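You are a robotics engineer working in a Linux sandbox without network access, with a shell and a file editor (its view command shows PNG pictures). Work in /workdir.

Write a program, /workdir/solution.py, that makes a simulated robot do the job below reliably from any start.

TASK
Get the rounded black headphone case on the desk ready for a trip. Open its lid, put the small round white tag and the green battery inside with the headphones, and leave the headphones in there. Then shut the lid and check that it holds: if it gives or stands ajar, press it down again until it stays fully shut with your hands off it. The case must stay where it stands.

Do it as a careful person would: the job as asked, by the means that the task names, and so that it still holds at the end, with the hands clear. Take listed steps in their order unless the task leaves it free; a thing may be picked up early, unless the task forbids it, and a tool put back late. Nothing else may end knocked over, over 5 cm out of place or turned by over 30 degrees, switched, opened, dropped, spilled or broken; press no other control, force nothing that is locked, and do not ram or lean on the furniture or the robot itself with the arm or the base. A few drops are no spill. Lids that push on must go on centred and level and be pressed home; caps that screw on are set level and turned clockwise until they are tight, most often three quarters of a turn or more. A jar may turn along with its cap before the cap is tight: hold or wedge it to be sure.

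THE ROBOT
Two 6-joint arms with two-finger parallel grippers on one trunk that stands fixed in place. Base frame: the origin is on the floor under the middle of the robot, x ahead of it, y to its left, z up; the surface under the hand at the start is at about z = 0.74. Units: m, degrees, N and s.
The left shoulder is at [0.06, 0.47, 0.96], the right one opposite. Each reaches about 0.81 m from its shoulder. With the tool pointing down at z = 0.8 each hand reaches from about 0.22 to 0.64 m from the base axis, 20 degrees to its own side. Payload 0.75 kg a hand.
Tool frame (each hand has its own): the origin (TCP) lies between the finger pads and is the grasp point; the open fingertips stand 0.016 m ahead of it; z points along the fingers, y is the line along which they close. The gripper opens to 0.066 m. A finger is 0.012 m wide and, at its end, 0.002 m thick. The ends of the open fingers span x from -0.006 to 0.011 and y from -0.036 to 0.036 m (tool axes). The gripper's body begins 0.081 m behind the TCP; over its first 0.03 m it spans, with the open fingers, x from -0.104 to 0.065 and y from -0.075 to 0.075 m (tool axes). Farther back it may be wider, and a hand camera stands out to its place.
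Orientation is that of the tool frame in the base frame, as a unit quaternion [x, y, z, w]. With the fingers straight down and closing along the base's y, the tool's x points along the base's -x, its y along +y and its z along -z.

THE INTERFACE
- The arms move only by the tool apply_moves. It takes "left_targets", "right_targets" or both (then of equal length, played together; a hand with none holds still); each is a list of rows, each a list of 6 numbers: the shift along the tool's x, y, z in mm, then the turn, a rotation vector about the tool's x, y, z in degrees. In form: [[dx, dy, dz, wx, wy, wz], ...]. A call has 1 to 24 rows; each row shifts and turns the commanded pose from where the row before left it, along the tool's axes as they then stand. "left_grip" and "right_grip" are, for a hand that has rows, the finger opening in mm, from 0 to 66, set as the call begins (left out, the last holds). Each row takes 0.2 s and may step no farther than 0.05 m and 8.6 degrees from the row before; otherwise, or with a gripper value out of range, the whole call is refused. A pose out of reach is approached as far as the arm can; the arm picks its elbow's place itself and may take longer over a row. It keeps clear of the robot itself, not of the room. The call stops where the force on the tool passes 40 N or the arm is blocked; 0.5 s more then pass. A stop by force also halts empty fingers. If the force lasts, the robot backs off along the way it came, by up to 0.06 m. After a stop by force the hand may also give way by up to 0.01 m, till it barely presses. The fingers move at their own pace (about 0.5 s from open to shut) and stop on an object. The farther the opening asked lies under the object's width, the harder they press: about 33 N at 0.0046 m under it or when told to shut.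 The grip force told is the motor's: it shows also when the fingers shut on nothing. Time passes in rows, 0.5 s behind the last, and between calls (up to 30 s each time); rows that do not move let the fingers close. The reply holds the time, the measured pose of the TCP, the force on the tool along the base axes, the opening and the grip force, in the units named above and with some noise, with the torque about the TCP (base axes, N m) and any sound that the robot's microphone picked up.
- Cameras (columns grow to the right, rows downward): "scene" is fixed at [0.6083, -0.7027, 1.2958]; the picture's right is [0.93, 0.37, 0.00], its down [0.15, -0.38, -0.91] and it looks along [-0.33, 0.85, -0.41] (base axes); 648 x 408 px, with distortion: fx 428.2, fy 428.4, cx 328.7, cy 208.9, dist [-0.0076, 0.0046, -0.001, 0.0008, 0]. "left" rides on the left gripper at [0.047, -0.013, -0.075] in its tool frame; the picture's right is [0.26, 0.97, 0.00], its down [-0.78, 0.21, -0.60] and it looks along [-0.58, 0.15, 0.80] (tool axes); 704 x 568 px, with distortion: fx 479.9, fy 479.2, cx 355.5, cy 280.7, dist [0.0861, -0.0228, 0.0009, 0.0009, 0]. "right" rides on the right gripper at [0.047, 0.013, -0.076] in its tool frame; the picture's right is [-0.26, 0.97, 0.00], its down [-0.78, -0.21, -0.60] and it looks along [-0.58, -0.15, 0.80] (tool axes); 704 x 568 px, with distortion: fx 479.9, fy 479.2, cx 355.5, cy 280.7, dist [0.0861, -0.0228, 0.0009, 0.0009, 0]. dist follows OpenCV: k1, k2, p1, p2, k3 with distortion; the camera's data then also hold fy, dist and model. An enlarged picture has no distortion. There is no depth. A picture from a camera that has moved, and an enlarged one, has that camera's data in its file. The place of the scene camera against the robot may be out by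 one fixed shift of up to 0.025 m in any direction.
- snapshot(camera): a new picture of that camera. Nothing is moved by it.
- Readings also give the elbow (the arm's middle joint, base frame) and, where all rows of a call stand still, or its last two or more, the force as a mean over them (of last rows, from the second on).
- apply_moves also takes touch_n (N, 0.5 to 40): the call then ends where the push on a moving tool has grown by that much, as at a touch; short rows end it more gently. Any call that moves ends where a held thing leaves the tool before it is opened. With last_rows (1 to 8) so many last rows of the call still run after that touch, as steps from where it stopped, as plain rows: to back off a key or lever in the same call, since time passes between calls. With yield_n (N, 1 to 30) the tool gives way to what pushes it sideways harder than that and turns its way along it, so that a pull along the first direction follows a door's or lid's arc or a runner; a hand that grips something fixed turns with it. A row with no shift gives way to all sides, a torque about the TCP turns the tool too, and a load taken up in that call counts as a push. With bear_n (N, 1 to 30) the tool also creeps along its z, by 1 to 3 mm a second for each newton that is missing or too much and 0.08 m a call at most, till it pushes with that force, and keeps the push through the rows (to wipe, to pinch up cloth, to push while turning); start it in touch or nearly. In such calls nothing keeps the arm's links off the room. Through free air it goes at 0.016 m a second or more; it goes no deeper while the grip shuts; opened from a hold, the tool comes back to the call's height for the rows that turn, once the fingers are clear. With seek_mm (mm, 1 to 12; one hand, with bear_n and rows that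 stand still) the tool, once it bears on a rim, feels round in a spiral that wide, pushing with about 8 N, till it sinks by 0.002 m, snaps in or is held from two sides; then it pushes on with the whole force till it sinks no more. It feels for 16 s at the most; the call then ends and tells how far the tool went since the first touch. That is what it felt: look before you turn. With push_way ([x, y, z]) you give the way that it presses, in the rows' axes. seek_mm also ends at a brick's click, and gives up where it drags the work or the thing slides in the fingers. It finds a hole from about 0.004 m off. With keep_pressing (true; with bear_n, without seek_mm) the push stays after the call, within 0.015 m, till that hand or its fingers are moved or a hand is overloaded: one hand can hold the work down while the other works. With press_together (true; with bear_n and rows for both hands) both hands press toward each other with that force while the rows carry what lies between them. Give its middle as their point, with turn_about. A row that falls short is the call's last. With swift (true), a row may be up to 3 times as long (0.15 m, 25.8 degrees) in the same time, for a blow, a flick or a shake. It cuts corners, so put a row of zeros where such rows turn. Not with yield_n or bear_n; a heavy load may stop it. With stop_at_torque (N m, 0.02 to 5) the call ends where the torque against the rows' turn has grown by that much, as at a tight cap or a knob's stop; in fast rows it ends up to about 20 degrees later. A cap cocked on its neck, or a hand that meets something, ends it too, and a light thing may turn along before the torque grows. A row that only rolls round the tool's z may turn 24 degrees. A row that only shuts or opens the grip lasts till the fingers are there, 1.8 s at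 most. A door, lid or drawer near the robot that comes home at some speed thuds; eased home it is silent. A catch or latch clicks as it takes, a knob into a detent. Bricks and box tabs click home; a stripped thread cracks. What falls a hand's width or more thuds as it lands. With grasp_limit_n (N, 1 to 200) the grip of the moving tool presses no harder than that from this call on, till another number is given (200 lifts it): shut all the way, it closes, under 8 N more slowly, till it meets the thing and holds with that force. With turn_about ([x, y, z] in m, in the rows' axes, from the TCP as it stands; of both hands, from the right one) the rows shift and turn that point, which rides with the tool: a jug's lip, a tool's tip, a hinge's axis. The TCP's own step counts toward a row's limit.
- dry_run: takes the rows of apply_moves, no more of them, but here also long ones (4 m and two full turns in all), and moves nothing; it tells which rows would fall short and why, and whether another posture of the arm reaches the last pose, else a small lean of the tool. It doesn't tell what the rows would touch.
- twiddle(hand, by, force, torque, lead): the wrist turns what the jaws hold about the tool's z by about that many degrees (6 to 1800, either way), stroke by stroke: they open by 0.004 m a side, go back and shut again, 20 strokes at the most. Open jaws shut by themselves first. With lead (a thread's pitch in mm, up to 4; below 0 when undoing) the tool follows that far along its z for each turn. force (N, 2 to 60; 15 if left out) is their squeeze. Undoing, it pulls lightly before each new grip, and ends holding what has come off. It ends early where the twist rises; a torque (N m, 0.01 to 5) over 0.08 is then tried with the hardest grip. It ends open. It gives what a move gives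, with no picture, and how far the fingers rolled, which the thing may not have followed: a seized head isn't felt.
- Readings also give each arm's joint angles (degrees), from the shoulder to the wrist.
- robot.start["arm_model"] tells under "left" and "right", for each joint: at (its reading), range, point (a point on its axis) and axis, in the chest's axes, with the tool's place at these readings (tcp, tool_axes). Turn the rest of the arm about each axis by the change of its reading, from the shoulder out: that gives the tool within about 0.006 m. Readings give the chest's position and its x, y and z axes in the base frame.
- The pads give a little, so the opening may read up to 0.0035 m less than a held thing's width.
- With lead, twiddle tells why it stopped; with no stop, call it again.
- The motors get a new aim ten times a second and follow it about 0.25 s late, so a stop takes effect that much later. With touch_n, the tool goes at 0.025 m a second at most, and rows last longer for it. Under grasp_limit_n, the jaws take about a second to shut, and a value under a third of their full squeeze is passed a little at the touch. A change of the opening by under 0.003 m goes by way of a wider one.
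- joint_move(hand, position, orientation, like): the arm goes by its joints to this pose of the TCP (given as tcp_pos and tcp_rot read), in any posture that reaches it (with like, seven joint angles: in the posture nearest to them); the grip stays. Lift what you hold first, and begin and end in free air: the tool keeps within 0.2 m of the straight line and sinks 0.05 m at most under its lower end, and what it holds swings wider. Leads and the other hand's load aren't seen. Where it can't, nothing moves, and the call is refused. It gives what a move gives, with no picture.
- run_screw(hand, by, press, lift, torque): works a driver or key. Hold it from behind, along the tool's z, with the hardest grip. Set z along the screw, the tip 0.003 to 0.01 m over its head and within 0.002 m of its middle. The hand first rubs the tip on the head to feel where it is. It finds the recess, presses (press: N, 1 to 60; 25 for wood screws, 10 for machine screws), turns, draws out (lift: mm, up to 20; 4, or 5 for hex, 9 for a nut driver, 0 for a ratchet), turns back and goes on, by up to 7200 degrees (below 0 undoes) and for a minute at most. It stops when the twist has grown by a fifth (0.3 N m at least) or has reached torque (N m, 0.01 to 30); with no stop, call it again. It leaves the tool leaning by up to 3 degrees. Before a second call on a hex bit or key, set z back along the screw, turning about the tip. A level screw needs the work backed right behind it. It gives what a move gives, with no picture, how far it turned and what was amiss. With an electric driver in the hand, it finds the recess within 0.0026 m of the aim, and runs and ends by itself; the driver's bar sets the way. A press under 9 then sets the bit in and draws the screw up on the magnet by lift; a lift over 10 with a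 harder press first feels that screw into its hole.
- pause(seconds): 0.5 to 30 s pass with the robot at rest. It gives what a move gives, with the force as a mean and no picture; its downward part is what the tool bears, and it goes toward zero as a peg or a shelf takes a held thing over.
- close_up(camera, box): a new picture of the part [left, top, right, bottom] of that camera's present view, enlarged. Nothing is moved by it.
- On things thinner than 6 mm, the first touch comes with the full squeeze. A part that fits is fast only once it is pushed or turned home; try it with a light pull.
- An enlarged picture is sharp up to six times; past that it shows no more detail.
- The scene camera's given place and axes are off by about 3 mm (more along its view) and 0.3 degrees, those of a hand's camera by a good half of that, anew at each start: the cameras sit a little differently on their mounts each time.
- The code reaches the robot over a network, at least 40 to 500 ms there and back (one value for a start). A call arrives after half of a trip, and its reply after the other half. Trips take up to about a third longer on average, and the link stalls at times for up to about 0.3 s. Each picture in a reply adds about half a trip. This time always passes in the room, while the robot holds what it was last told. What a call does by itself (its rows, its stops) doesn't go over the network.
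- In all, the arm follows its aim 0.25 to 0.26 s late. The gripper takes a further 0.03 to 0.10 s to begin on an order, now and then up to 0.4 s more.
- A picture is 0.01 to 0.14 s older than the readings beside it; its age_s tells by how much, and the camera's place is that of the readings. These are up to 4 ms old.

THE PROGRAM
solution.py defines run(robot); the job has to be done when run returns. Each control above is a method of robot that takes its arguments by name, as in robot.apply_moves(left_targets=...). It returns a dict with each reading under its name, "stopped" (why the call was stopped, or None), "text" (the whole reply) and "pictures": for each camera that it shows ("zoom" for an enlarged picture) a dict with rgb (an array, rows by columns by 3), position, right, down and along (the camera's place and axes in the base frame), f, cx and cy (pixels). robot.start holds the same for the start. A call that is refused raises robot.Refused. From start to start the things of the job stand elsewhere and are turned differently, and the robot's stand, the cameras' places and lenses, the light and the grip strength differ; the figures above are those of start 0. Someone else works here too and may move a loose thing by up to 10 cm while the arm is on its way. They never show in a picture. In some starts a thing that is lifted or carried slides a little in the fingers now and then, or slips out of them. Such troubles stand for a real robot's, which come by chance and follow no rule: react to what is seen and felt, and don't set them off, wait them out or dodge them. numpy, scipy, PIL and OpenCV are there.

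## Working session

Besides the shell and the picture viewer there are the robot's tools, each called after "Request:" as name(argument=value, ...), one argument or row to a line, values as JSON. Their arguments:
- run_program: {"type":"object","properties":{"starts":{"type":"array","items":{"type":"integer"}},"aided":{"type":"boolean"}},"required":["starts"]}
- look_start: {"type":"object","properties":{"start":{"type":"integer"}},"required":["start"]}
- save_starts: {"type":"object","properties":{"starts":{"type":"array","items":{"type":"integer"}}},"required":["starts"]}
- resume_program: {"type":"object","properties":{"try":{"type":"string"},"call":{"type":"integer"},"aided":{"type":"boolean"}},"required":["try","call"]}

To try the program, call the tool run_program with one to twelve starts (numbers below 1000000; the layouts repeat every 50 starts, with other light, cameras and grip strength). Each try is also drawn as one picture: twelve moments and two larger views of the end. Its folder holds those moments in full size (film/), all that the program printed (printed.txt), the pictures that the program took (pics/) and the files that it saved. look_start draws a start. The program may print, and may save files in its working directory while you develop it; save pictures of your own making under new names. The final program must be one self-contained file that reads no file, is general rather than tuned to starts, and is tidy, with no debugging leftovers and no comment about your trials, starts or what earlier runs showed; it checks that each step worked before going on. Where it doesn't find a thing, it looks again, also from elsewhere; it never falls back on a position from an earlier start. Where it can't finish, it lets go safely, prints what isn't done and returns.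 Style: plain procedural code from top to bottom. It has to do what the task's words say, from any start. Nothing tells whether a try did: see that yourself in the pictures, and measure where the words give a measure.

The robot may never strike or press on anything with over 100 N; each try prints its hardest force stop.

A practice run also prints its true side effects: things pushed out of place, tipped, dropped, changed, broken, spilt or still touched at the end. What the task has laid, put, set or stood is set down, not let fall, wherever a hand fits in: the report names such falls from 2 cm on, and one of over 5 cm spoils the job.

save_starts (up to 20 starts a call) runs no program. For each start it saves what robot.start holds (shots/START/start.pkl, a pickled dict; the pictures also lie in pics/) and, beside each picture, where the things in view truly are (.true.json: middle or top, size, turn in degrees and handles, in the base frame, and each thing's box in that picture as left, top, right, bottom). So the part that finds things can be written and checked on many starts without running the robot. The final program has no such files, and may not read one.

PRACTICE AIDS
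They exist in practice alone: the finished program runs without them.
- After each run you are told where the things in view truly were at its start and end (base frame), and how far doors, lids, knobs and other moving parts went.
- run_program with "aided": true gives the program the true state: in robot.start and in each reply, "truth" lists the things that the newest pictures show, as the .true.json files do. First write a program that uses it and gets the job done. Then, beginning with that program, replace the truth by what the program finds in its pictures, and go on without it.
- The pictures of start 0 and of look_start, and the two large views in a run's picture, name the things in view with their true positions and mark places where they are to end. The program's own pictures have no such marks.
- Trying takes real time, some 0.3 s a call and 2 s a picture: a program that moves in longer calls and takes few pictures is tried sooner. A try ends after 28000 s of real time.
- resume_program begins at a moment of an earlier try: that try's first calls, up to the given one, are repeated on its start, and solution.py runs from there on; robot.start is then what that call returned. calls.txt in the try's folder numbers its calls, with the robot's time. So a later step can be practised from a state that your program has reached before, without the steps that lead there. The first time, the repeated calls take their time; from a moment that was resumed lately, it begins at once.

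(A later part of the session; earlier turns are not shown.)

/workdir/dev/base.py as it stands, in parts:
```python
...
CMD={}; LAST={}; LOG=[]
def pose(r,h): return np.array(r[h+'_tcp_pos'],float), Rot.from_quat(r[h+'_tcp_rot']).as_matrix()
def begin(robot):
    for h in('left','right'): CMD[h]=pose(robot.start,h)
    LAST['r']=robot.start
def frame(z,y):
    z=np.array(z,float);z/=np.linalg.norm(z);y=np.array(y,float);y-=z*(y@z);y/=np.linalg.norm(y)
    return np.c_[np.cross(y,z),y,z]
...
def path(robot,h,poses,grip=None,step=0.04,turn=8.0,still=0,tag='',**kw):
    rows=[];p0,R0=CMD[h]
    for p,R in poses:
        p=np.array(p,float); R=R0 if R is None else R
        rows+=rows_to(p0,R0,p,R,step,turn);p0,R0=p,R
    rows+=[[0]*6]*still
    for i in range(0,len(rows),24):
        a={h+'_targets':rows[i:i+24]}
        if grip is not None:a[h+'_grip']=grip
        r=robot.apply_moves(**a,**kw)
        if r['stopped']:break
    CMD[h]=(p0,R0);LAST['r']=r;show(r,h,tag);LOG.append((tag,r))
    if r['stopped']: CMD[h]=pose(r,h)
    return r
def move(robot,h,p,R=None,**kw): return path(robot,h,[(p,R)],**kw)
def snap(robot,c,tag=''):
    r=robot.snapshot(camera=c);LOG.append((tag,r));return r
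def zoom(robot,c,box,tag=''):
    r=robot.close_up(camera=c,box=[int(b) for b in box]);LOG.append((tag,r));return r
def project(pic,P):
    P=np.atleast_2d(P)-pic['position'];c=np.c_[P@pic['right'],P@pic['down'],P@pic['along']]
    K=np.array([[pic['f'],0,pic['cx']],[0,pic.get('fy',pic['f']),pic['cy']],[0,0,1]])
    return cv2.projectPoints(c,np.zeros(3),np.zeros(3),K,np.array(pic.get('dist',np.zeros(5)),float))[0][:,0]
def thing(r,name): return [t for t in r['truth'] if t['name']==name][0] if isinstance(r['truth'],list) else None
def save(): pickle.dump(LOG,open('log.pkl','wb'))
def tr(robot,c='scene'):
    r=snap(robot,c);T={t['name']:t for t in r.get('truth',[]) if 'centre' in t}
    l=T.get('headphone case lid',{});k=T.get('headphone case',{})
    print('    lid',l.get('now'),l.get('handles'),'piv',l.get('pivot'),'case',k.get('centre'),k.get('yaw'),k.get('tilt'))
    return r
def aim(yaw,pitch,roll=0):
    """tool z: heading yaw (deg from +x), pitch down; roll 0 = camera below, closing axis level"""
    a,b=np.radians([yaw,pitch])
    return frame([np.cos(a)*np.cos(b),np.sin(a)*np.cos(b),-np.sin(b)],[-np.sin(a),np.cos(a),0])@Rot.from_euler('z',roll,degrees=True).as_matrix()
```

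```bash
cd /workdir/runs/009_start0; sed 's/rot err.* F/F/; s/gap.*stop//' printed.txt | head -26
```

```text
0 right t 11.3 p [ 0.5045 -0.155   0.783 ] err mm [-2.   0.6 -4.8] F [-8.8, -4.1, 4.1]  None []
    lid -0.0 [[0.51, -0.146, 0.791]] piv [0.51, 0.079, 0.786] case [0.51, -0.03, 0.763] 0.0 0
2 right t 12.8 p [ 0.5049 -0.1556  0.782 ] err mm [ -1.6   0.  -13.2] F [7.4, 2.3, -5.1]  None []
    lid -0.0 [[0.51, -0.146, 0.791]] piv [0.51, 0.079, 0.786] case [0.51, -0.03, 0.763] 0.0 0
4 right t 14.2 p [ 0.5039 -0.1551  0.7838] err mm [ -2.6   0.2 -18.7] F [10.5, 5.3, -10.9]  None []
    lid 0.1 [[0.509, -0.146, 0.792]] piv [0.51, 0.079, 0.786] case [0.51, -0.03, 0.763] 0.0 0
6 right t 15.6 p [ 0.5031 -0.1548  0.7873] err mm [ -3.3  -0.1 -22.6] F [11.1, 5.6, -14.9]  None []
    lid 0.5 [[0.509, -0.146, 0.794]] piv [0.51, 0.079, 0.786] case [0.51, -0.029, 0.764] 0.0 0
8 right t 17.0 p [ 0.5019 -0.1541  0.7938] err mm [ -4.5  -0.2 -23.4] F [11.6, 4.6, -13.2]  None []
    lid 0.5 [[0.508, -0.144, 0.8]] piv [0.51, 0.081, 0.785] case [0.509, -0.028, 0.766] -1.0 2
10 right t 18.4 p [ 0.5032 -0.1526  0.8022] err mm [ -3.2   0.2 -22.3] F [11.2, 4.2, -12.7]  None []
    lid 0.5 [[0.509, -0.141, 0.807]] piv [0.51, 0.082, 0.784] case [0.509, -0.027, 0.769] 0.0 4
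13 right t 19.8 p [ 0.5027 -0.1507  0.812 ] err mm [ -3.6  -0.1 -23.3] F [11.6, 5.5, -13.3]  None []
    lid 0.5 [[0.509, -0.139, 0.815]] piv [0.51, 0.084, 0.783] case [0.509, -0.026, 0.772] 0.0 6
16 right t 21.2 p [ 0.5041 -0.1487  0.8225] err mm [ -2.2  -0.8 -23.5] F [12.8, 4.3, -13.3]  None []
    lid 0.5 [[0.51, -0.135, 0.824]] piv [0.51, 0.086, 0.782] case [0.51, -0.025, 0.776] 0.0 9
20 right t 23.0 p [ 0.5032 -0.1453  0.834 ] err mm [ -3.  -2. -26.] F [5.0, 0.2, -11.6]  None []
    lid 0.5 [[0.509, -0.13, 0.835]] piv [0.51, 0.088, 0.78] case [0.51, -0.023, 0.78] 0.0 12
22 right t 25.1 p [ 0.5089 -0.1147  0.8546] err mm [ 4.1 -1.3 -0.4] F [2.3, -0.7, 4.5]  None []
    lid 0.5 [[0.516, -0.1, 0.854]] piv [0.509, 0.111, 0.776] case [0.513, 0.001, 0.789] 2.0 19
30 right t 26.9 p [ 0.4942 -0.0908  0.8485] err mm [  0.6  -2.6 -22.8] F [10.7, 3.5, -13.4]  None []
    lid 0.4 [[0.503, -0.076, 0.848]] piv [0.512, 0.137, 0.777] case [0.507, 0.026, 0.786] -3.0 17
40 right t 28.7 p [ 0.4916 -0.0744  0.8681] err mm [ -2.   -3.7 -28.2] F [-0.8, -3.6, -11.1]  None []
    lid 0.4 [[0.5, -0.06, 0.867]] piv [0.513, 0.145, 0.775] case [0.507, 0.036, 0.795] -3.0 23
50 right t 30.6 p [ 0.4926 -0.0523  0.8903] err mm [ -1.   -3.2 -27.5] F [0.7, -3.1, -9.6]  None []
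    lid 0.3 [[0.501, -0.04, 0.89]] piv [0.513, 0.15, 0.77] case [0.507, 0.045, 0.806] -3.0 31
```

```bash
cd /workdir/dev; cat > e6.py <<'E'
def run(robot):
    begin(robot)
    piv=np.array([0.51,0.078,0.786])
    def go(th,rad,yaw,pitch,x=0.51,step=0.006):
        R=aim(yaw,pitch);t=np.radians(th)
        tip=np.array([x,piv[1]-rad*np.cos(t),piv[2]+rad*np.sin(t)])
        r=move(robot,'right',tip-0.016*R[:,2]-[-0.0015,0.001,0.005],R,tag=f'{th}',step=step);tr(robot)
    go(-6,0.222,70,25)
    go(14,0.219,70,22,step=0.05)
    go(20,0.219,70,15)
    go(22,0.19,65,10)
    for th in (40,60,70,80,85,90,95,100,105):
        go(th,0.175,60,10,0.5,0.01)
    save()
E
cat base.py e6.py > ../solution.py; cat > pr.sh <<'E'
sed 's/rot err.* F/F/; s/gap.*stop//; s/None \[\]//' /workdir/runs/$1*/printed.txt | paste - - | cut -c1-260
E
chmod +x pr.sh
```

```text
(no output)
```

Request:
resume_program(
  try="runs/008_start0",
  call=7,
  aided=true,
)

```text
start 0: the program ran to its end; ended at 33 s after 26 calls; force stops 0; side effects: case lid is still touched; picture: runs/010_start0/film.png
truly, at the start (base frame, m): headphone case lid middle [0.511, -0.03, 0.816], turned to -0.0 degrees (shut 0.0, open 115.0); plastic token middle [0.272, 0.057, 0.742], turned -100.0 degrees; rechargeable battery middle [0.323, -0.023, 0.747], turned -52.0 degrees; headphone case middle [0.51, -0.03, 0.763], turned 0.0 degrees
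truly, at the end (base frame, m): headphone case lid middle [0.512, 0.109, 0.896], turned to 88.3 degrees (shut 0.0, open 115.0); plastic token middle [0.272, 0.057, 0.742], turned -100.0 degrees; headphone case top [0.511, -0.026, 0.744], turned 0.0 degrees; rechargeable battery middle [0.323, -0.023, 0.747], turned -52.0 degrees; headphone case middle [0.511, -0.026, 0.763], turned 0.0 degrees; travel headphones middle [0.512, -0.019, 0.758], turned 1.0 degrees; curved monitor middle [0.715, 0.03, 1.043], turned to 0.0 degrees (shut -3.0, open 14.0); monitor stand middle [0.733, 0.032, 0.925], turned -89.0 degrees; phantom power switch middle [0.691, 0.297, 0.754], slid to -0.0 (shut 0.0, open 0.012); laptop lid middle [0.44, 0.405, 0.805], turned to 24.4 degrees (shut 0.0, open 130.0); interface line knob middle [0.683, 0.316, 0.76], turned to 100.0 degrees (shut 0.0, open 270.0); interface output knob middle [0.725, 0.312, 0.791], turned to 170.0 degrees (shut 0.0, open 270.0); interface gain knob middle [0.671, 0.361, 0.76], turned to 0.0 degrees (shut 0.0, open 270.0); laptop middle [0.428, 0.404, 0.746], turned 8.0 degrees; laptop trackpad middle [0.362, 0.4, 0.751], slid to -0.0 (shut 0.0, open 0.001); audio interface middle [0.732, 0.35, 0.762], turned -76.0 degrees
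truly, parts that move: headphone case lid turns from 0 (shut) to 115 (open) degrees: -0 at the start, -0 to 88.3 on the way, 88.3 at the end; curved monitor turns from -3 (shut) to 14 (open) degrees: 0 at the start, 0 to 0 on the way, 0 at the end; laptop enter key slides from 0 (shut) to 1 (open) mm: -0 at the start, -0 to -0 on the way, -0 at the end; phantom power switch slides from 0 (shut) to 12 (open) mm: -0 at the start, -0 to -0 on the way, -0 at the end; interface line knob turns from 0 (shut) to 270 (open) degrees: 100 at the start, 100 to 100 on the way, 100 at the end; interface output knob turns from 0 (shut) to 270 (open) degrees: 170 at the start, 170 to 170 on the way, 170 at the end; laptop lid turns from 0 (shut) to 130 (open) degrees: 24.4 at the start, 24.4 to 24.4 on the way, 24.4 at the end; interface gain knob turns from 0 (shut) to 270 (open) degrees: 0 at the start, 0 to 0 on the way, 0 at the end
.3] F [7.7, 2.5, -11.9] gap 0.0001 gf 25.7 q [33.8, 38.2, 0.0, 106.3, 143.5, 47.6, -158.6] stop None []
    lid 33.1 [[0.511, -0.103, 0.913]] piv [0.51, 0.083, 0.786] case [0.511, -0.026, 0.763] 0.0 0
60 right t 22.1 p [ 0.4935 -0.0278  0.9062] err mm [ -0.1  -3.7 -29.1] rot err [-2.1  1.8  0.3] F [0.0, -2.5, -9.2] gap 0.0001 gf 25.2 q [39.0, 36.4, 0.0, 99.7, 144.7, 38.0, -155.2] stop None []
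    lid 48.5 [[0.511, -0.063, 0.958]] piv [0.51, 0.083, 0.786] case [0.511, -0.026, 0.763] 0.0 0
70 right t 23.9 p [0.493  0.0008 0.9265] err mm [ -0.6  -2.7 -21.7] rot err [-1.8  1.2  0.3] F [-3.7, -4.2, -5.9] gap 0.0001 gf 26.0 q [41.8, 36.4, 0.0, 94.9, 145.6, 33.3, -154.2] stop None []
    lid 58.4 [[0.511, -0.031, 0.98]] piv [0.51, 0.083, 0.786] case [0.511, -0.026, 0.763] 0.0 0
80 right t 25.7 p [0.4931 0.0312 0.952 ] err mm [-0.5 -1.8 -4.1] rot err [-0.7 -0.1  0.2] F [-10.2, -11.5, 3.9] gap 0.0001 gf 25.9 q [44.6, 36.9, 0.0, 88.8, 146.7, 28.8, -153.6] stop None []
    lid 69.8 [[0.511, 0.01, 0.999]] piv [0.51, 0.083, 0.786] case [0.511, -0.026, 0.763] 0.0 0
85 right t 27.1 p [0.4941 0.0462 0.9544] err mm [ 0.5 -1.9 -3.7] rot err [-0.7 -0.1  0.2] F [-9.9, -13.4, 4.6] gap 0.0001 gf 26.4 q [45.8, 38.5, 0.0, 85.3, 147.1, 26.7, -153.1] stop None []
    lid 73.8 [[0.511, 0.025, 1.004]] piv [0.51, 0.083, 0.786] case [0.511, -0.026, 0.763] 0.0 0
90 right t 28.5 p [0.4941 0.0625 0.955 ] err mm [ 0.5 -0.9 -3.8] rot err [-0.7 -0.1  0.4] F [-10.4, -14.4, 3.9] gap 0.0001 gf 26.1 q [47.1, 40.3, 0.0, 81.6, 147.5, 24.5, -152.8] stop None []
    lid 77.7 [[0.511, 0.04, 1.007]] piv [0.51, 0.083, 0.786] case [0.511, -0.026, 0.763] 0.0 0
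95 right t 29.9 p [0.494  0.0774 0.9542] err mm [ 0.4 -1.2 -3.9] rot err [-0.7 -0.1  0.2] F [-11.1, -14.2, 2.9] gap 0.0001 gf 26.0 q [48.2, 42.3, 0.0, 77.9, 147.9, 22.5, -152.7] stop None []
    lid 81.2 [[0.51, 0.053, 1.009]] piv [0.51, 0.083, 0.786] case [0.511, -0.026, 0.763] 0.0 0
100 right t 31.3 p [0.4941 0.093  0.9516] err mm [ 0.5 -0.7 -4.5] rot err [-0.7  0.   0.3] F [-10.6, -16.7, 3.9] gap 0.0001 gf 25.7 q [49.4, 44.7, 0.0, 73.8, 148.4, 20.5, -152.4] stop None []
    lid 84.7 [[0.51, 0.067, 1.011]] piv [0.51, 0.083, 0.786] case [0.511, -0.026, 0.763] 0.0 0
105 right t 32.7 p [0.4946 0.1084 0.9485] err mm [ 1.  -0.2 -4.3] rot err [-0.8 -0.   0.2] F [-11.8, -16.2, 3.2] gap 0.0001 gf 25.4 q [50.5, 47.3, 0.0, 69.3, 148.4, 18.4, -152.0] stop None []
    lid 88.3 [[0.51, 0.081, 1.011]] piv [0.51, 0.083, 0.786] case [0.511, -0.026, 0.763] 0.0 0
```

```bash
cd /workdir/dev; ./pr.sh 010
```

```text
-6 right t 11.9 p [ 0.5065 -0.1551  0.7644] err mm [-0.   2.3 -0.2] F [-9.6, -3.0, 8.9]  	    lid -0.0 [[0.51, -0.146, 0.791]] piv [0.51, 0.079, 0.786] case [0.51, -0.03, 0.763] 0.0 0
14 right t 13.4 p [ 0.5051 -0.1507  0.8204] err mm [ -1.3  -1.3 -19.6] F [11.4, 2.5, -10.9]  	    lid 9.3 [[0.511, -0.141, 0.827]] piv [0.51, 0.08, 0.786] case [0.511, -0.028, 0.763] 0.0 0
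20 right t 15.2 p [ 0.5056 -0.1441  0.8415] err mm [ -0.6  -0.8 -18.5] F [11.0, 3.7, -8.2]  	    lid 14.5 [[0.512, -0.135, 0.847]] piv [0.51, 0.082, 0.786] case [0.511, -0.027, 0.763] 0.0 0
22 right t 17.4 p [ 0.5084 -0.1135  0.8557] err mm [ 3.6 -0.1  0.7] F [2.3, -1.4, 4.4]  	    lid 21.7 [[0.512, -0.125, 0.874]] piv [0.51, 0.083, 0.786] case [0.511, -0.026, 0.763] 1.0 0
40 right t 19.8 p [ 0.494  -0.0738  0.8738] err mm [  0.4  -3.1 -22.5] F [7.7, 2.5, -11.9]  	    lid 33.1 [[0.511, -0.103, 0.913]] piv [0.51, 0.083, 0.786] case [0.511, -0.026, 0.763] 0.0 0
60 right t 22.1 p [ 0.4935 -0.0278  0.9062] err mm [ -0.1  -3.7 -29.1] F [0.0, -2.5, -9.2]  	    lid 48.5 [[0.511, -0.063, 0.958]] piv [0.51, 0.083, 0.786] case [0.511, -0.026, 0.763] 0.0 0
70 right t 23.9 p [0.493  0.0008 0.9265] err mm [ -0.6  -2.7 -21.7] F [-3.7, -4.2, -5.9]  	    lid 58.4 [[0.511, -0.031, 0.98]] piv [0.51, 0.083, 0.786] case [0.511, -0.026, 0.763] 0.0 0
80 right t 25.7 p [0.4931 0.0312 0.952 ] err mm [-0.5 -1.8 -4.1] F [-10.2, -11.5, 3.9]  	    lid 69.8 [[0.511, 0.01, 0.999]] piv [0.51, 0.083, 0.786] case [0.511, -0.026, 0.763] 0.0 0
85 right t 27.1 p [0.4941 0.0462 0.9544] err mm [ 0.5 -1.9 -3.7] F [-9.9, -13.4, 4.6]  	    lid 73.8 [[0.511, 0.025, 1.004]] piv [0.51, 0.083, 0.786] case [0.511, -0.026, 0.763] 0.0 0
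90 right t 28.5 p [0.4941 0.0625 0.955 ] err mm [ 0.5 -0.9 -3.8] F [-10.4, -14.4, 3.9]  	    lid 77.7 [[0.511, 0.04, 1.007]] piv [0.51, 0.083, 0.786] case [0.511, -0.026, 0.763] 0.0 0
95 right t 29.9 p [0.494  0.0774 0.9542] err mm [ 0.4 -1.2 -3.9] F [-11.1, -14.2, 2.9]  	    lid 81.2 [[0.51, 0.053, 1.009]] piv [0.51, 0.083, 0.786] case [0.511, -0.026, 0.763] 0.0 0
100 right t 31.3 p [0.4941 0.093  0.9516] err mm [ 0.5 -0.7 -4.5] F [-10.6, -16.7, 3.9]  	    lid 84.7 [[0.51, 0.067, 1.011]] piv [0.51, 0.083, 0.786] case [0.511, -0.026, 0.763] 0.0 0
105 right t 32.7 p [0.4946 0.1084 0.9485] err mm [ 1.  -0.2 -4.3] F [-11.8, -16.2, 3.2]  	    lid 88.3 [[0.51, 0.081, 1.011]] piv [0.51, 0.083, 0.786] case [0.511, -0.026, 0.763] 0.0 0
```

```bash
cd /workdir/dev; cat ../runs/010_start0/calls.txt | tr '\n' ';'; cat > e7.py <<'E'
def run(robot):
    begin(robot)
    piv=np.array([0.51,0.078,0.786])
    def go(th,rad,yaw,pitch,x=0.51,step=0.006):
        R=aim(yaw,pitch);t=np.radians(th)
        tip=np.array([x,piv[1]-rad*np.cos(t),piv[2]+rad*np.sin(t)])
        r=move(robot,'right',tip-0.016*R[:,2]-[-0.0015,0.001,0.005],R,tag=f'{th}',step=step);tr(robot)
    for th in (70,60,80,60,90,70,100,80,110,90,115,100,120,100,125,130,135,100):
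        go(th,0.175,60,10,0.5,0.01)
    save()
E
cat base.py e7.py > ../solution.py
```

```text
1 1.9 s apply_moves;2 5.1 s apply_moves;3 5.3 s snapshot;4 7.8 s apply_moves;5 8.0 s snapshot;6 8.3 s snapshot;7 10.4 s apply_moves;8 11.9 s apply_moves;9 12.1 s snapshot;10 13.4 s apply_moves;11 13.6 s snapshot;12 15.2 s apply_moves;13 15.3 s snapshot;14 17.4 s apply_moves;15 17.6 s snapshot;16 19.8 s apply_moves;17 19.9 s snapshot;18 22.1 s apply_moves;19 22.3 s snapshot;20 23.9 s apply_moves;21 24.1 s snapshot;22 25.7 s apply_moves;23 25.9 s snapshot;24 27.1 s apply_moves;25 27.3 s snapshot;26 28.5 s apply_moves;27 28.7 s snapshot;28 29.9 s apply_moves;29 30.1 s snapshot;30 31.3 s apply_moves;31 31.5 s snapshot;32 32.7 s apply_moves;33 33.0 s snapshot;
```

Request:
resume_program(
  try="runs/010_start0",
  call=18,
  aided=true,
)

```text
start 0: the program ran to its end; ended at 65 s after 36 calls; force stops 0; side effects: none; picture: runs/011_start0/film.png
truly, at the start (base frame, m): headphone case lid middle [0.511, -0.03, 0.816], turned to -0.0 degrees (shut 0.0, open 115.0); plastic token middle [0.272, 0.057, 0.742], turned -100.0 degrees; rechargeable battery middle [0.323, -0.023, 0.747], turned -52.0 degrees; headphone case middle [0.51, -0.03, 0.763], turned 0.0 degrees
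truly, at the end (base frame, m): headphone case lid middle [0.512, 0.156, 0.873], turned to 115.0 degrees (shut 0.0, open 115.0); plastic token middle [0.272, 0.057, 0.742], turned -100.0 degrees; headphone case top [0.51, -0.025, 0.744], turned 0.0 degrees; rechargeable battery middle [0.323, -0.023, 0.747], turned -52.0 degrees; headphone case middle [0.51, -0.025, 0.763], turned 0.0 degrees; travel headphones middle [0.511, -0.019, 0.758], turned 0.0 degrees; curved monitor middle [0.715, 0.03, 1.043], turned to 0.0 degrees (shut -3.0, open 14.0); monitor stand middle [0.733, 0.032, 0.925], turned -89.0 degrees; phantom power switch middle [0.691, 0.297, 0.754], slid to -0.0 (shut 0.0, open 0.012); laptop lid middle [0.44, 0.405, 0.805], turned to 24.4 degrees (shut 0.0, open 130.0); interface line knob middle [0.683, 0.316, 0.76], turned to 100.0 degrees (shut 0.0, open 270.0); interface output knob middle [0.725, 0.312, 0.791], turned to 170.0 degrees (shut 0.0, open 270.0); interface gain knob middle [0.671, 0.361, 0.76], turned to 0.0 degrees (shut 0.0, open 270.0); laptop middle [0.428, 0.404, 0.746], turned 8.0 degrees; laptop trackpad middle [0.362, 0.4, 0.751], slid to -0.0 (shut 0.0, open 0.001); audio interface middle [0.732, 0.35, 0.762], turned -76.0 degrees
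truly, parts that move: headphone case lid turns from 0 (shut) to 115 (open) degrees: -0 at the start, -0 to 115 on the way, 115 at the end; curved monitor turns from -3 (shut) to 14 (open) degrees: 0 at the start, 0 to 0 on the way, 0 at the end; laptop enter key slides from 0 (shut) to 1 (open) mm: -0 at the start, -0 to -0 on the way, -0 at the end; phantom power switch slides from 0 (shut) to 12 (open) mm: -0 at the start, -0 to -0 on the way, -0 at the end; interface line knob turns from 0 (shut) to 270 (open) degrees: 100 at the start, 100 to 100 on the way, 100 at the end; interface output knob turns from 0 (shut) to 270 (open) degrees: 170 at the start, 170 to 170 on the way, 170 at the end; laptop lid turns from 0 (shut) to 130 (open) degrees: 24.4 at the start, 24.4 to 24.4 on the way, 24.4 at the end; interface gain knob turns from 0 (shut) to 270 (open) degrees: 0 at the start, 0 to 0 on the way, 0 at the end
-0.5 -0.2] F [12.3, 16.9, -6.4] gap 0.0001 gf 26.3 q [47.8, 40.6, 0.0, 80.2, 149.5, 23.4, -154.3] stop None []
    lid 115.0 [[0.509, 0.182, 0.988]] piv [0.51, 0.083, 0.786] case [0.511, -0.026, 0.763] 0.0 0
115 right t 49.4 p [0.4953 0.1388 0.9715] err mm [ 1.7  1.5 29.1] rot err [ 1.2 -1.8 -0.2] F [-10.5, -18.9, 3.0] gap 0.0001 gf 25.7 q [52.6, 50.8, 0.0, 59.4, 149.9, 13.8, -152.6] stop None []
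    lid 115.0 [[0.509, 0.182, 0.988]] piv [0.51, 0.083, 0.786] case [0.511, -0.026, 0.763] 0.0 0
100 right t 51.5 p [0.4945 0.0988 0.9571] err mm [0.9 5.1 1. ] rot err [-0.5 -0.4 -0.2] F [12.6, 17.9, -6.9] gap 0.0001 gf 25.4 q [50.0, 45.1, 0.0, 72.2, 149.8, 19.2, -153.7] stop None []
    lid 115.0 [[0.509, 0.182, 0.988]] piv [0.51, 0.083, 0.786] case [0.511, -0.026, 0.763] 0.0 0
120 right t 53.9 p [0.4949 0.1527 0.9651] err mm [ 1.3  1.8 29.8] rot err [ 1.3 -1.8 -0.3] F [-8.7, -19.9, 5.0] gap 0.0001 gf 25.2 q [53.5, 54.1, 0.0, 54.3, 149.3, 11.9, -151.7] stop None []
    lid 115.0 [[0.509, 0.182, 0.988]] piv [0.51, 0.083, 0.786] case [0.511, -0.026, 0.763] 0.0 0
100 right t 56.3 p [0.4942 0.0997 0.9565] err mm [0.6 6.  0.4] rot err [-0.5 -0.4 -0.3] F [12.7, 18.8, -7.3] gap 0.0001 gf 26.1 q [50.1, 45.2, 0.0, 71.9, 150.0, 19.1, -153.8] stop None []
    lid 115.0 [[0.509, 0.182, 0.988]] piv [0.51, 0.083, 0.786] case [0.511, -0.026, 0.763] 0.0 0
125 right t 58.9 p [0.4951 0.1658 0.9568] err mm [ 1.5  2.1 29.7] rot err [ 1.3 -1.8 -0.3] F [-6.3, -20.2, 6.8] gap 0.0001 gf 26.2 q [54.2, 57.8, 0.0, 48.6, 147.1, 9.8, -149.3] stop None []
    lid 115.0 [[0.509, 0.182, 0.988]] piv [0.51, 0.083, 0.786] case [0.511, -0.026, 0.763] 0.0 0
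130 right t 60.3 p [0.4968 0.1781 0.9468] err mm [ 3.2  2.3 29. ] rot err [ 1.2 -1.7 -0.3] F [-2.4, -16.9, 8.9] gap 0.0001 gf 25.6 q [54.8, 62.2, 0.0, 41.7, 140.6, 7.4, -142.4] stop None []
    lid 115.0 [[0.509, 0.182, 0.988]] piv [0.51, 0.083, 0.786] case [0.511, -0.026, 0.763] 0.0 0
135 right t 61.7 p [0.4976 0.1901 0.9374] err mm [ 4.   3.  29.9] rot err [ 1.7 -1.5 -0.5] F [1.2, -11.1, 13.1] gap 0.0001 gf 25.9 q [55.4, 67.3, 0.0, 33.4, 124.0, 4.9, -125.2] stop None []
    lid 115.0 [[0.51, 0.188, 0.985]] piv [0.51, 0.084, 0.786] case [0.51, -0.025, 0.765] 0.0 1
100 right t 64.8 p [0.4929 0.0984 0.956 ] err mm [-0.7  4.7 -0.1] rot err [-0.5 -0.4 -0.3] F [13.1, 19.1, -7.8] gap 0.0001 gf 26.3 q [50.1, 44.9, 0.0, 72.6, 150.6, 19.5, -154.4] stop None []
    lid 115.0 [[0.51, 0.182, 0.988]] piv [0.51, 0.083, 0.786] case [0.51, -0.025, 0.763] 0.0 0
```

```bash
cd /workdir/dev; ./pr.sh 011 | cut -c1-75,95-220
```

```text
70 right t 24.0 p [0.4928 0.0038 0.9481] err mm [-0.8  0.3 -0.1] F [1.2, -0 63.0 [[0.511, -0.015, 0.989]] piv [0.51, 0.083, 0.786] case [0.511, -0.026, 0.763] 0.0 0
60 right t 25.8 p [ 0.4932 -0.0184  0.9401] err mm [-0.4  5.7  4.8] F [11.6 lid 63.3 [[0.511, -0.014, 0.989]] piv [0.51, 0.083, 0.786] case [0.511, -0.026, 0.763] 0.0 0
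80 right t 28.2 p [0.4922 0.0334 0.9832] err mm [-1.4  0.4 27.1] F [-10.1, id 76.1 [[0.51, 0.033, 1.006]] piv [0.51, 0.083, 0.786] case [0.511, -0.026, 0.763] 0.0 0
60 right t 30.6 p [ 0.4931 -0.0184  0.941 ] err mm [-0.5  5.7  5.7] F [11.9 lid 76.1 [[0.51, 0.033, 1.006]] piv [0.51, 0.083, 0.786] case [0.511, -0.026, 0.763] 0.0 0
90 right t 33.6 p [0.4935 0.0638 0.9859] err mm [-0.1  0.4 27.1] F [-10.4, id 83.9 [[0.51, 0.063, 1.011]] piv [0.51, 0.083, 0.786] case [0.511, -0.026, 0.763] 0.0 0
70 right t 36.0 p [0.4937 0.0095 0.9522] err mm [0.1 6.  4. ] F [11.1, 13.93.9 [[0.51, 0.064, 1.011]] piv [0.51, 0.083, 0.786] case [0.511, -0.026, 0.763] 0.0 0
100 right t 39.0 p [0.4941 0.0957 0.9835] err mm [ 0.5  2.  27.4] F [-11.0,lid 91.3 [[0.51, 0.093, 1.011]] piv [0.51, 0.083, 0.786] case [0.511, -0.026, 0.763] 0.0 0
80 right t 41.5 p [0.4936 0.0394 0.9595] err mm [-0.   6.4  3.4] F [12.1, 1d 91.4 [[0.51, 0.093, 1.011]] piv [0.51, 0.083, 0.786] case [0.511, -0.026, 0.763] 0.0 0
110 right t 44.4 p [0.4946 0.1252 0.9773] err mm [ 1.   2.  29.1] F [-10.0,lid 115.0 [[0.509, 0.182, 0.988]] piv [0.51, 0.083, 0.786] case [0.511, -0.026, 0.763] 0.0 0
90 right t 46.8 p [0.4938 0.0689 0.9601] err mm [0.2 5.5 1.3] F [12.3, 16.915.0 [[0.509, 0.182, 0.988]] piv [0.51, 0.083, 0.786] case [0.511, -0.026, 0.763] 0.0 0
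115 right t 49.4 p [0.4953 0.1388 0.9715] err mm [ 1.7  1.5 29.1] F [-10.5,lid 115.0 [[0.509, 0.182, 0.988]] piv [0.51, 0.083, 0.786] case [0.511, -0.026, 0.763] 0.0 0
100 right t 51.5 p [0.4945 0.0988 0.9571] err mm [0.9 5.1 1. ] F [12.6, 17.115.0 [[0.509, 0.182, 0.988]] piv [0.51, 0.083, 0.786] case [0.511, -0.026, 0.763] 0.0 0
120 right t 53.9 p [0.4949 0.1527 0.9651] err mm [ 1.3  1.8 29.8] F [-8.7, id 115.0 [[0.509, 0.182, 0.988]] piv [0.51, 0.083, 0.786] case [0.511, -0.026, 0.763] 0.0 0
100 right t 56.3 p [0.4942 0.0997 0.9565] err mm [0.6 6.  0.4] F [12.7, 18.115.0 [[0.509, 0.182, 0.988]] piv [0.51, 0.083, 0.786] case [0.511, -0.026, 0.763] 0.0 0
125 right t 58.9 p [0.4951 0.1658 0.9568] err mm [ 1.5  2.1 29.7] F [-6.3, id 115.0 [[0.509, 0.182, 0.988]] piv [0.51, 0.083, 0.786] case [0.511, -0.026, 0.763] 0.0 0
130 right t 60.3 p [0.4968 0.1781 0.9468] err mm [ 3.2  2.3 29. ] F [-2.4, id 115.0 [[0.509, 0.182, 0.988]] piv [0.51, 0.083, 0.786] case [0.511, -0.026, 0.763] 0.0 0
135 right t 61.7 p [0.4976 0.1901 0.9374] err mm [ 4.   3.  29.9] F [1.2, -id 115.0 [[0.51, 0.188, 0.985]] piv [0.51, 0.084, 0.786] case [0.51, -0.025, 0.765] 0.0 1
100 right t 64.8 p [0.4929 0.0984 0.956 ] err mm [-0.7  4.7 -0.1] F [13.1, id 115.0 [[0.51, 0.182, 0.988]] piv [0.51, 0.083, 0.786] case [0.51, -0.025, 0.763] 0.0 0
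```

```bash
cd /workdir/dev; cat >> base.py <<'E'
J=[0,1,3,4,5,6]; MODEL={}
def rodr(v): return cv2.Rodrigues(np.asarray(v,float))[0]
def fk(h,q,links=False):
    m=MODEL[h];R=np.eye(3);t=np.array([0,0,.96]);P=[];A=[]
    for k,j in enumerate(J):
        a=np.array(m['axis'][j]);p=np.array(m['point'][j])
        P.append(R@p+t);A.append(R@a)
        r=rodr(a/np.linalg.norm(a)*np.radians(q[k]-m['at'][j]))
        t=R@(p-r@p)+t;R=R@r
    out=(R@m['tcp']+t,R@np.array(m['tool_axes']).T)
    return out+(np.array(P),np.array(A)) if links else out
def ik(h,p,R,q):
    rg=np.array(MODEL[h]['range'])[J];q=np.array(q,float)
    for i in range(60):
        a,B,P,A=fk(h,q,True);e=np.r_[p-a,0.2*cv2.Rodrigues(R@B.T)[0].ravel()]
        if np.linalg.norm(e)<2e-4:break
        M=np.c_[np.cross(A,a-P),0.2*A].T
        d=np.degrees(np.linalg.solve(M.T@M+2e-5*np.eye(6),M.T@e));q=np.clip(q+d*min(1,20/abs(d).max()),rg[:,0],rg[:,1])
    return q,np.linalg.norm(e)
def joints(r,h): return np.array(r[h+'_joint angles'])[J]
def camframe(h,eye,target,q7dir):
    """tool pose with the camera at eye looking at target; tool x as near as can be to q7dir"""
    s=1 if h=='left' else -1
    al=np.array([-.577,.153*s,.802]);A=frame(al,np.cross(al,[1,0,0]));d=np.array(target,float)-eye
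    B=frame(d,np.cross(d,q7dir));R=B@A.T
    return np.array(eye)-R@[0.047,-0.013*s,-0.075],R
def jmove(robot,h,p,R,seed=None,**kw):
    q0=joints(LAST['r'],h);q0=ik(h,*CMD[h],q0)[0];q,e=ik(h,p,R,q0 if seed is None else seed)
    if e>1e-3: print('NO IK',kw.get('tag'),q,e)
    n=int(abs(q-q0).max()/6)+1
    return path(robot,h,[fk(h,q0+(q-q0)*(i+1)/n) for i in range(n)],**kw)
E
sed -i "s/    LAST\['r'\]=robot.start/    LAST['r']=robot.start;MODEL.update(robot.start.get('arm_model',{}))/; s/LOG.append((tag,r))$/LOG.append((tag,dict(r,cmd=dict(CMD))))/" base.py
cat > e8.py <<'E'
def run(robot):
    begin(robot);LOG.append(('start',robot.start))
    lid=thing(robot.start,'headphone case lid');piv=np.array(lid['pivot']);c=piv+[0,-0.108,0];tab=piv+[0,-0.225,0.005]
    sc=robot.start['pictures']['scene']
    u=project(sc,c)[0];zoom(robot,'scene',[u[0]-100,u[1]-70,u[0]+100,u[1]+60],'casezoom')
    u=project(sc,CMD['right'][0]+[0,0,0.09])[0];zoom(robot,'scene',[max(0,u[0]-130),max(0,u[1]-90),u[0]+130,u[1]+90],'gripzoom')
    home={h:CMD[h] for h in CMD}
    def view(h,eye,tg,d,tag,seed=None):
        jmove(robot,h,*camframe(h,c+eye,c+tg,d),seed=seed,tag=tag,still=1);snap(robot,h,tag)
    view('left',[-0.16,0.08,0.32],[0,0,0],[0,1,0],'L1')
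    view('left',[-0.08,0.13,0.30],[0,0,0],[0.3,-1,0],'L2')
    view('left',[-0.24,0.08,0.22],[0,0,0],[-1,0,0],'L3')
    jmove(robot,'left',home['left'][0]+[0,0.1,0],home['left'][1],seed=joints(robot.start,'left'),tag='home')
    view('right',[-0.16,-0.10,0.32],[0,0,0],[0,-1,0],'R1')
    view('right',[-0.05,-0.13,0.30],[0,0,0],[0,1,0],'R2')
    view('right',[-0.02,-0.16,0.17],[0,-0.09,0],[0,1,0],'R3')
    view('right',[-0.12,-0.22,0.26],[0,-0.03,0],[-0.5,-1,0],'R4')
    view('right',[-0.05,-0.24,0.12],[0,-0.09,0],[-0.5,-1,0],'R5',seed=[20,30,100,90,50,-120])
    R1=aim(75,27);tip=tab+[0,0.006,-0.026];g=tip-0.016*R1[:,2]
    jmove(robot,'right',g+[-0.008,-0.03,0.05],R1,tag='pre',step=0.02);snap(robot,'right','pre')
    move(robot,'right',g+[-0.008,-0.03,0],R1,tag='pre2',step=0.01);snap(robot,'right','pre2')
    move(robot,'right',g,R1,tag='hook',step=0.005,grip=0);tr(robot,'right')
    move(robot,'right',g+[0,0.004,0.075],aim(75,24),tag='pop',step=0.05);tr(robot,'right')
    view('left',[-0.24,0.08,0.22],[0,0,0],[-1,0,0],'L3')
    save()
E
cat base.py e8.py > ../solution.py
cat > fake.py <<'E'
import sys,pickle,json,numpy as np
exec(open('/workdir/solution.py').read())
class R:
    def __init__(s,n):
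        s.start=pickle.load(open(f'/workdir/shots/{n}/start.pkl','rb'));s.start['truth']=sum([json.load(open(f'/workdir/shots/{n}/pics/000_{c}.true.json'))['things'] for c in('scene','left','right')],[])
        s.p={h:pose(s.start,h) for h in('left','right')};s.q={h:joints(s.start,h) for h in s.p}
    def apply_moves(s,**k):
        r=dict(s.start)
        for h in s.p:
            p,Q=s.p[h]
            for w in k.get(h+'_targets',[]):
                p=p+Q@w[:3]/1000;Q=Q@rodr(np.radians(w[3:]));s.q[h],e=ik(h,p,Q,s.q[h])
                if e>2e-3:print('short',h,e)
            s.p[h]=p,Q;r[h+'_tcp_pos']=p;r[h+'_tcp_rot']=Rot.from_matrix(Q).as_quat();r[h+'_joint angles']=np.insert(s.q[h],2,0).round().tolist()
        return r
    def snapshot(s,**k):return s.start
    close_up=snapshot
def save():pass
def show(r,h,tag=''):print(tag,r[h+'_tcp_pos'].round(2),r[h+'_joint angles'],end=' | ')
for n in map(int,sys.argv[1:]): print('\nstart',n);run(R(n))
E
python3 fake.py 4 7 8 | grep -v lid
```

```text
start 4
NO IK L1 [ 54.2684  50.0289  22.     -26.5657 115.859  -38.1638] 0.013829401222824203
L1 [0.43 0.09 1.02] [54.0, 50.0, 0.0, 22.0, -27.0, 116.0, -38.0] | L2 [0.5  0.11 1.01] [31.0, 15.0, 0.0, 102.0, -95.0, -23.0, -111.0] | L3 [0.38 0.08 0.94] [46.0, 15.0, 0.0, 99.0, -159.0, -38.0, -147.0] | home [0.31 0.26 1.11] [39.0, -5.0, 0.0, 86.0, -0.0, 99.0, 39.0] | NO IK R1 [ 55.3523  55.6434  10.5409 -25.5526 118.5441 -39.5906] 0.027239321123182753
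R1 [ 0.42 -0.07  1.02] [55.0, 54.0, 0.0, 13.0, -25.0, 117.0, -39.0] | R2 [ 0.52 -0.07  1.01] [30.0, 27.0, 0.0, 82.0, -112.0, -40.0, -103.0] | R3 [ 0.55 -0.1   0.88] [25.0, 41.0, 0.0, 85.0, -97.0, -41.0, -125.0] | NO IK R4 [  34.7588   32.0689   59.8598 -172.3112  -86.3578 -175.    ] 0.1215852799362659
L3 [0.38 0.08 0.94] [46.0, 15.0, 0.0, 99.0, 21.0, 38.0, 33.0] | 
start 7
NO IK L1 [ 63.4931  57.6614  10.0288 -24.0463 122.1915 -29.4421] 0.07051681089605592
L1 [0.36 0.03 1.  ] [63.0, 56.0, 0.0, 13.0, -24.0, 121.0, -29.0] | L2 [0.45 0.01 1.01] [46.0, 19.0, 0.0, 95.0, -101.0, -10.0, -98.0] | L3 [ 0.33 -0.02  0.94] [59.0, 23.0, 0.0, 86.0, -170.0, -39.0, -126.0] | home [0.28 0.17 1.11] [53.0, 4.0, 0.0, 76.0, -0.0, 101.0, 53.0] | R1 [ 0.39 -0.16  1.03] [53.0, 22.0, 0.0, 69.0, -23.0, 96.0, -31.0] | R2 [ 0.47 -0.17  1.01] [20.0, 12.0, 0.0, 106.0, -104.0, -45.0, -119.0] | R3 [ 0.5  -0.2   0.88] [15.0, 29.0, 0.0, 107.0, -92.0, -48.0, -141.0] | NO IK R4 [  27.3466   12.4254   90.5518 -171.9336  -76.4182 -175.    ] 0.15262507320784996
L3 [ 0.33 -0.02  0.94] [59.0, 23.0, 0.0, 86.0, 10.0, 39.0, 54.0] | 
start 8
NO IK L1 [ 59.4855  52.6248  22.     -21.3882 115.6015 -28.8561] 0.09358472621310429
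L1 [0.38 0.05 0.99] [59.0, 53.0, 0.0, 22.0, -21.0, 116.0, -29.0] | L2 [0.5  0.01 1.01] [42.0, 26.0, 0.0, 85.0, -114.0, -15.0, -87.0] | L3 [ 0.38 -0.02  0.94] [54.0, 29.0, 0.0, 77.0, -167.0, -44.0, -132.0] | home [0.27 0.2  1.11] [52.0, -1.0, 0.0, 82.0, -0.0, 100.0, 52.0] | R1 [ 0.44 -0.16  1.03] [49.0, 29.0, 0.0, 57.0, -24.0, 98.0, -37.0] | R2 [ 0.52 -0.17  1.01] [18.0, 20.0, 0.0, 94.0, -108.0, -49.0, -115.0] | R3 [ 0.55 -0.2   0.88] [13.0, 36.0, 0.0, 94.0, -98.0, -49.0, -133.0] | NO IK R4 [  24.4846   21.0958   77.6935 -172.0425  -80.9577 -175.    ] 0.16046680855745352
L3 [ 0.38 -0.02  0.94] [54.0, 29.0, 0.0, 77.0, 13.0, 44.0, 48.0] | 
```

```bash
cd /workdir/dev; python3 - <<'E'
s=open('base.py').read()
s=s[:s.index('J=[0,1,3')]+'''J=[0,1,3,4,5,6]; MODEL={}
def rodr(v): return cv2.Rodrigues(np.asarray(v,float))[0]
def rx(a): return rodr([np.radians(a),0,0])
def ry(a): return rodr([0,np.radians(a),0])
def rz(a): return rodr([0,0,np.radians(a)])
MIR={'right':np.ones(6),'left':np.array([-1,1,1,-1,1,-1.])}
SH={'right':np.array([.06,-.47,.96]),'left':np.array([.06,.47,.96])}
LO=np.array([-175,-104,2,-175,-105,-175.]);HI=np.array([175,70,178,175,126,175.])
def fk(h,q,links=False):
    q=q*MIR[h];U=rz(q[0])@ry(q[1]);el=SH[h]+U@[0.06,0,0.3];F=U@ry(q[2]-90);w=el+0.3*F[:,0]
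    R=F@rx(q[3])@ry(q[4])@rx(q[5])@ry(90);p=w+0.1997*R[:,2]
    return (p,R,el,w) if links else (p,R)
def iks(h,p,R):
    w=p-0.1997*R[:,2]-SH[h];d=np.linalg.norm(w);L=np.hypot(.06,.3)
    if d>0.603: return []
    b=np.degrees(np.arccos((d*d-L*L-.09)/(.6*L)));a=np.degrees(np.arccos((d*d+L*L-.09)/(2*d*L)))
    q0=np.degrees(np.arctan2(w[1],w[0]));q1=np.degrees(np.arccos(w[2]/d))-a-11.31;q2=b+11.31
    M=(rz(q0)@ry(q1+q2-90)).T@R@ry(-90);out=[]
    for s in(1,-1):
        q=np.r_[q0,q1,q2,np.degrees([np.arctan2(s*M[1,0],-s*M[2,0]),s*np.arccos(np.clip(M[0,0],-1,1)),np.arctan2(s*M[0,1],s*M[0,2])])]*MIR[h]
        if (q>LO).all() and (q<HI).all():out.append(q)
    return out
def ik(h,p,R,q):
    o=iks(h,p,R)
    if not o:return q,1
    return min(o,key=lambda x:abs(x-q).sum()),0
def joints(r,h): return np.array(r[h+'_joint angles'])[J]
def camframe(h,eye,target,q7dir):
    s=1 if h=='left' else -1
    al=np.array([-.577,.153*s,.802]);A=frame(al,np.cross(al,[1,0,0]));d=np.array(target,float)-eye
    B=frame(d,np.cross(d,q7dir));R=B@A.T
    return np.array(eye)-R@[0.047,-0.013*s,-0.075],R
def jmove(robot,h,p,R,seed=None,**kw):
    q0=joints(LAST['r'],h);q0=ik(h,*CMD[h],q0)[0];q,e=ik(h,p,R,q0 if seed is None else np.array(seed))
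    if e>1e-3: print('NO IK',kw.get('tag'),q,e);return
    n=int(abs(q-q0).max()/6)+1
    return path(robot,h,[fk(h,q0+(q-q0)*(i+1)/n) for i in range(n)],**kw)
'''
open('base.py','w').write(s)
s=open('e8.py').read()
s=s.replace("view('left',[-0.16,0.08,0.32],[0,0,0],[0,1,0],'L1')","view('left',[-0.20,0.08,0.32],[0,0,0],[-1,0,0],'L1')").replace("[0.3,-1,0],'L2')","[1,0.2,0],'L2',seed=[40,20,90,0,40,-100])").replace("view('right',[-0.16,-0.10,0.32],[0,0,0],[0,-1,0],'R1')","view('right',[-0.20,-0.10,0.32],[0,0,0],[-1,0,0],'R1')").replace("[0,1,0],'R2')","[-0.3,1,0],'R2',seed=[20,20,90,40,60,100])").replace("[0,1,0],'R3')","[-0.2,1,0],'R3',seed=[20,20,90,40,60,100])").replace("[-0.5,-1,0],'R4')","[-0.5,-1,0],'R4',seed=[20,20,90,40,60,-50])")
open('e8.py','w').write(s)
E
cat base.py e8.py > ../solution.py; python3 - <<'E'
from base import *
for tag,r in pickle.load(open('../runs/005_start0/log.pkl','rb')):
  if 'right_tcp_pos' in r:
    for h in('left','right'):
        p,R=fk(h,joints(r,h));a,B=pose(r,h);print((p-a)*1000,np.degrees(Rot.from_matrix(B@R.T).as_rotvec()).round(1),(ik(h,a,B,joints(r,h))[0]-joints(r,h)).round(1))
E
python3 fake.py 4 7 8 | grep -v '  lid'
```

```text
[ 0.1715 -0.2248  0.0265] [-0.1 -0.1  0. ] [ 0.  -0.2  0.3 -0.  -0.2  0. ]
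[0.0432 0.3332 0.0898] [ 0.1 -0.  -0. ] [-0.  -0.1  0.2  0.  -0.2 -0. ]
[ 0.2715 -0.2248  0.0265] [-0.1 -0.1  0. ] [ 0.  -0.2  0.3 -0.  -0.2  0. ]
[ 0.0368  0.3267 -0.2178] [ 0.  -0.1 -0.1] [-0.  -0.1  0.1 -0.  -0.1  0. ]
[ 0.2715 -0.4248  0.0265] [ 0.  -0.1  0.1] [ 0.  -0.2  0.2 -0.1 -0.1  0.1]
[-0.0098  0.2237 -0.4307] [-0.  -0.2 -0.1] [ 0.  -0.1  0.1 -0.  -0.1 -0. ]
[ 0.0979 -0.1226  0.0311] [-0.1 -0.1  0.1] [ 0.  -0.2  0.2 -0.1 -0.2  0.1]
[ 0.3189  0.5693 -0.4222] [-0.1 -0.  -0.1] [-0.  -0.2  0.2 -0.1 -0.1  0.1]
[-0.0021 -0.1226  0.0311] [-0.1 -0.1  0.1] [ 0.  -0.1  0.2 -0.1 -0.2  0.1]
[ 0.3888  0.0677 -0.1564] [-0.1  0.  -0. ] [ 0.1 -0.1  0.1 -0.2 -0.   0.2]
[-0.0021 -0.2226  0.0311] [-0.1 -0.   0.1] [-0.  -0.1  0.2  0.  -0.1  0.1]
[0.7062 0.2081 0.1962] [-0.1  0.1  0. ] [ 0.  -0.1  0.1 -0.2  0.   0.1]

start 4
L3 [0.38 0.08 0.94] [46.0, 15.0, 0.0, 99.0, 21.0, 38.0, 33.0] | 
start 7
L3 [ 0.33 -0.02  0.94] [59.0, 23.0, 0.0, 86.0, 10.0, 39.0, 54.0] | 
start 8
L3 [ 0.38 -0.02  0.94] [54.0, 29.0, 0.0, 77.0, 13.0, 43.0, 48.0] | 
```

```bash
cd /workdir/dev; python3 fake.py 4 7 | sed 's/    lid.*//'
```

```text
start 4
L1 [0.4  0.08 1.03] [41.0, 22.0, 0.0, 69.0, 22.0, 76.0, 38.0] | L2 [0.51 0.12 1.01] [49.0, 23.0, 0.0, 79.0, -41.0, 54.0, -87.0] | L3 [0.38 0.08 0.94] [46.0, 15.0, 0.0, 99.0, 21.0, 38.0, 33.0] | home [0.31 0.26 1.11] [39.0, -5.0, 0.0, 86.0, -0.0, 99.0, 39.0] | R1 [ 0.4  -0.06  1.03] [42.0, 25.0, 0.0, 66.0, 25.0, 75.0, 38.0] | R2 [ 0.52 -0.07  1.01] [27.0, 32.0, 0.0, 73.0, 64.0, 54.0, 67.0] | R3 [ 0.55 -0.1   0.88] [23.0, 44.0, 0.0, 78.0, 75.0, 49.0, 53.0] | R4 [ 0.47 -0.15  0.97] [35.0, 32.0, 0.0, 60.0, 8.0, 86.0, -30.0] | R5 [ 0.53 -0.15  0.85] [25.0, 50.0, 0.0, 55.0, 28.0, 76.0, -46.0] | pre [ 0.55 -0.13  0.82] [20.0, 46.0, 0.0, 88.0, 93.0, 47.0, -127.0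] | pre2 [ 0.55 -0.13  0.77] [20.0, 53.0, 0.0, 86.0, 98.0, 47.0, -134.0] | hook [ 0.56 -0.1   0.77] [23.0, 56.0, 0.0, 80.0, 97.0, 45.0, -129.0] | 
pop [ 0.56 -0.1   0.85] [23.0, 47.0, 0.0, 83.0, 94.0, 46.0, -123.0] | 
L3 [0.38 0.08 0.94] [46.0, 15.0, 0.0, 99.0, 21.0, 38.0, 33.0] | 
start 7
L1 [ 0.35 -0.02  1.03] [53.0, 32.0, 0.0, 53.0, 18.0, 78.0, 52.0] | L2 [0.46 0.02 1.01] [60.0, 35.0, 0.0, 59.0, -42.0, 67.0, -83.0] | L3 [ 0.33 -0.02  0.94] [59.0, 23.0, 0.0, 86.0, 10.0, 39.0, 54.0] | home [0.28 0.17 1.11] [53.0, 4.0, 0.0, 76.0, -0.0, 101.0, 53.0] | R1 [ 0.35 -0.16  1.03] [36.0, 4.0, 0.0, 95.0, 27.0, 69.0, 28.0] | R2 [ 0.47 -0.17  1.01] [18.0, 16.0, 0.0, 98.0, 69.0, 58.0, 52.0] | R3 [ 0.5  -0.2   0.88] [13.0, 32.0, 0.0, 102.0, 80.0, 54.0, 36.0] | R4 [ 0.42 -0.25  0.97] [27.0, 12.0, 0.0, 91.0, 8.0, 76.0, -39.0] | R5 [ 0.48 -0.25  0.85] [16.0, 34.0, 0.0, 86.0, 29.0, 67.0, -61.0] | pre [ 0.5  -0.23  0.82] [9.0, 37.0, 0.0, 109.0, 93.0, 55.0, -141.0] | pre2 [ 0.5  -0.23  0.77] [9.0, 45.0, 0.0, 106.0, 98.0, 55.0, -148.0] | hook [ 0.51 -0.2   0.77] [13.0, 47.0, 0.0, 103.0, 100.0, 53.0, -146.0] | 
pop [ 0.51 -0.2   0.85] [13.0, 36.0, 0.0, 106.0, 97.0, 54.0, -138.0] | 
L3 [ 0.33 -0.02  0.94] [59.0, 23.0, 0.0, 86.0, 10.0, 39.0, 54.0] | 
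```

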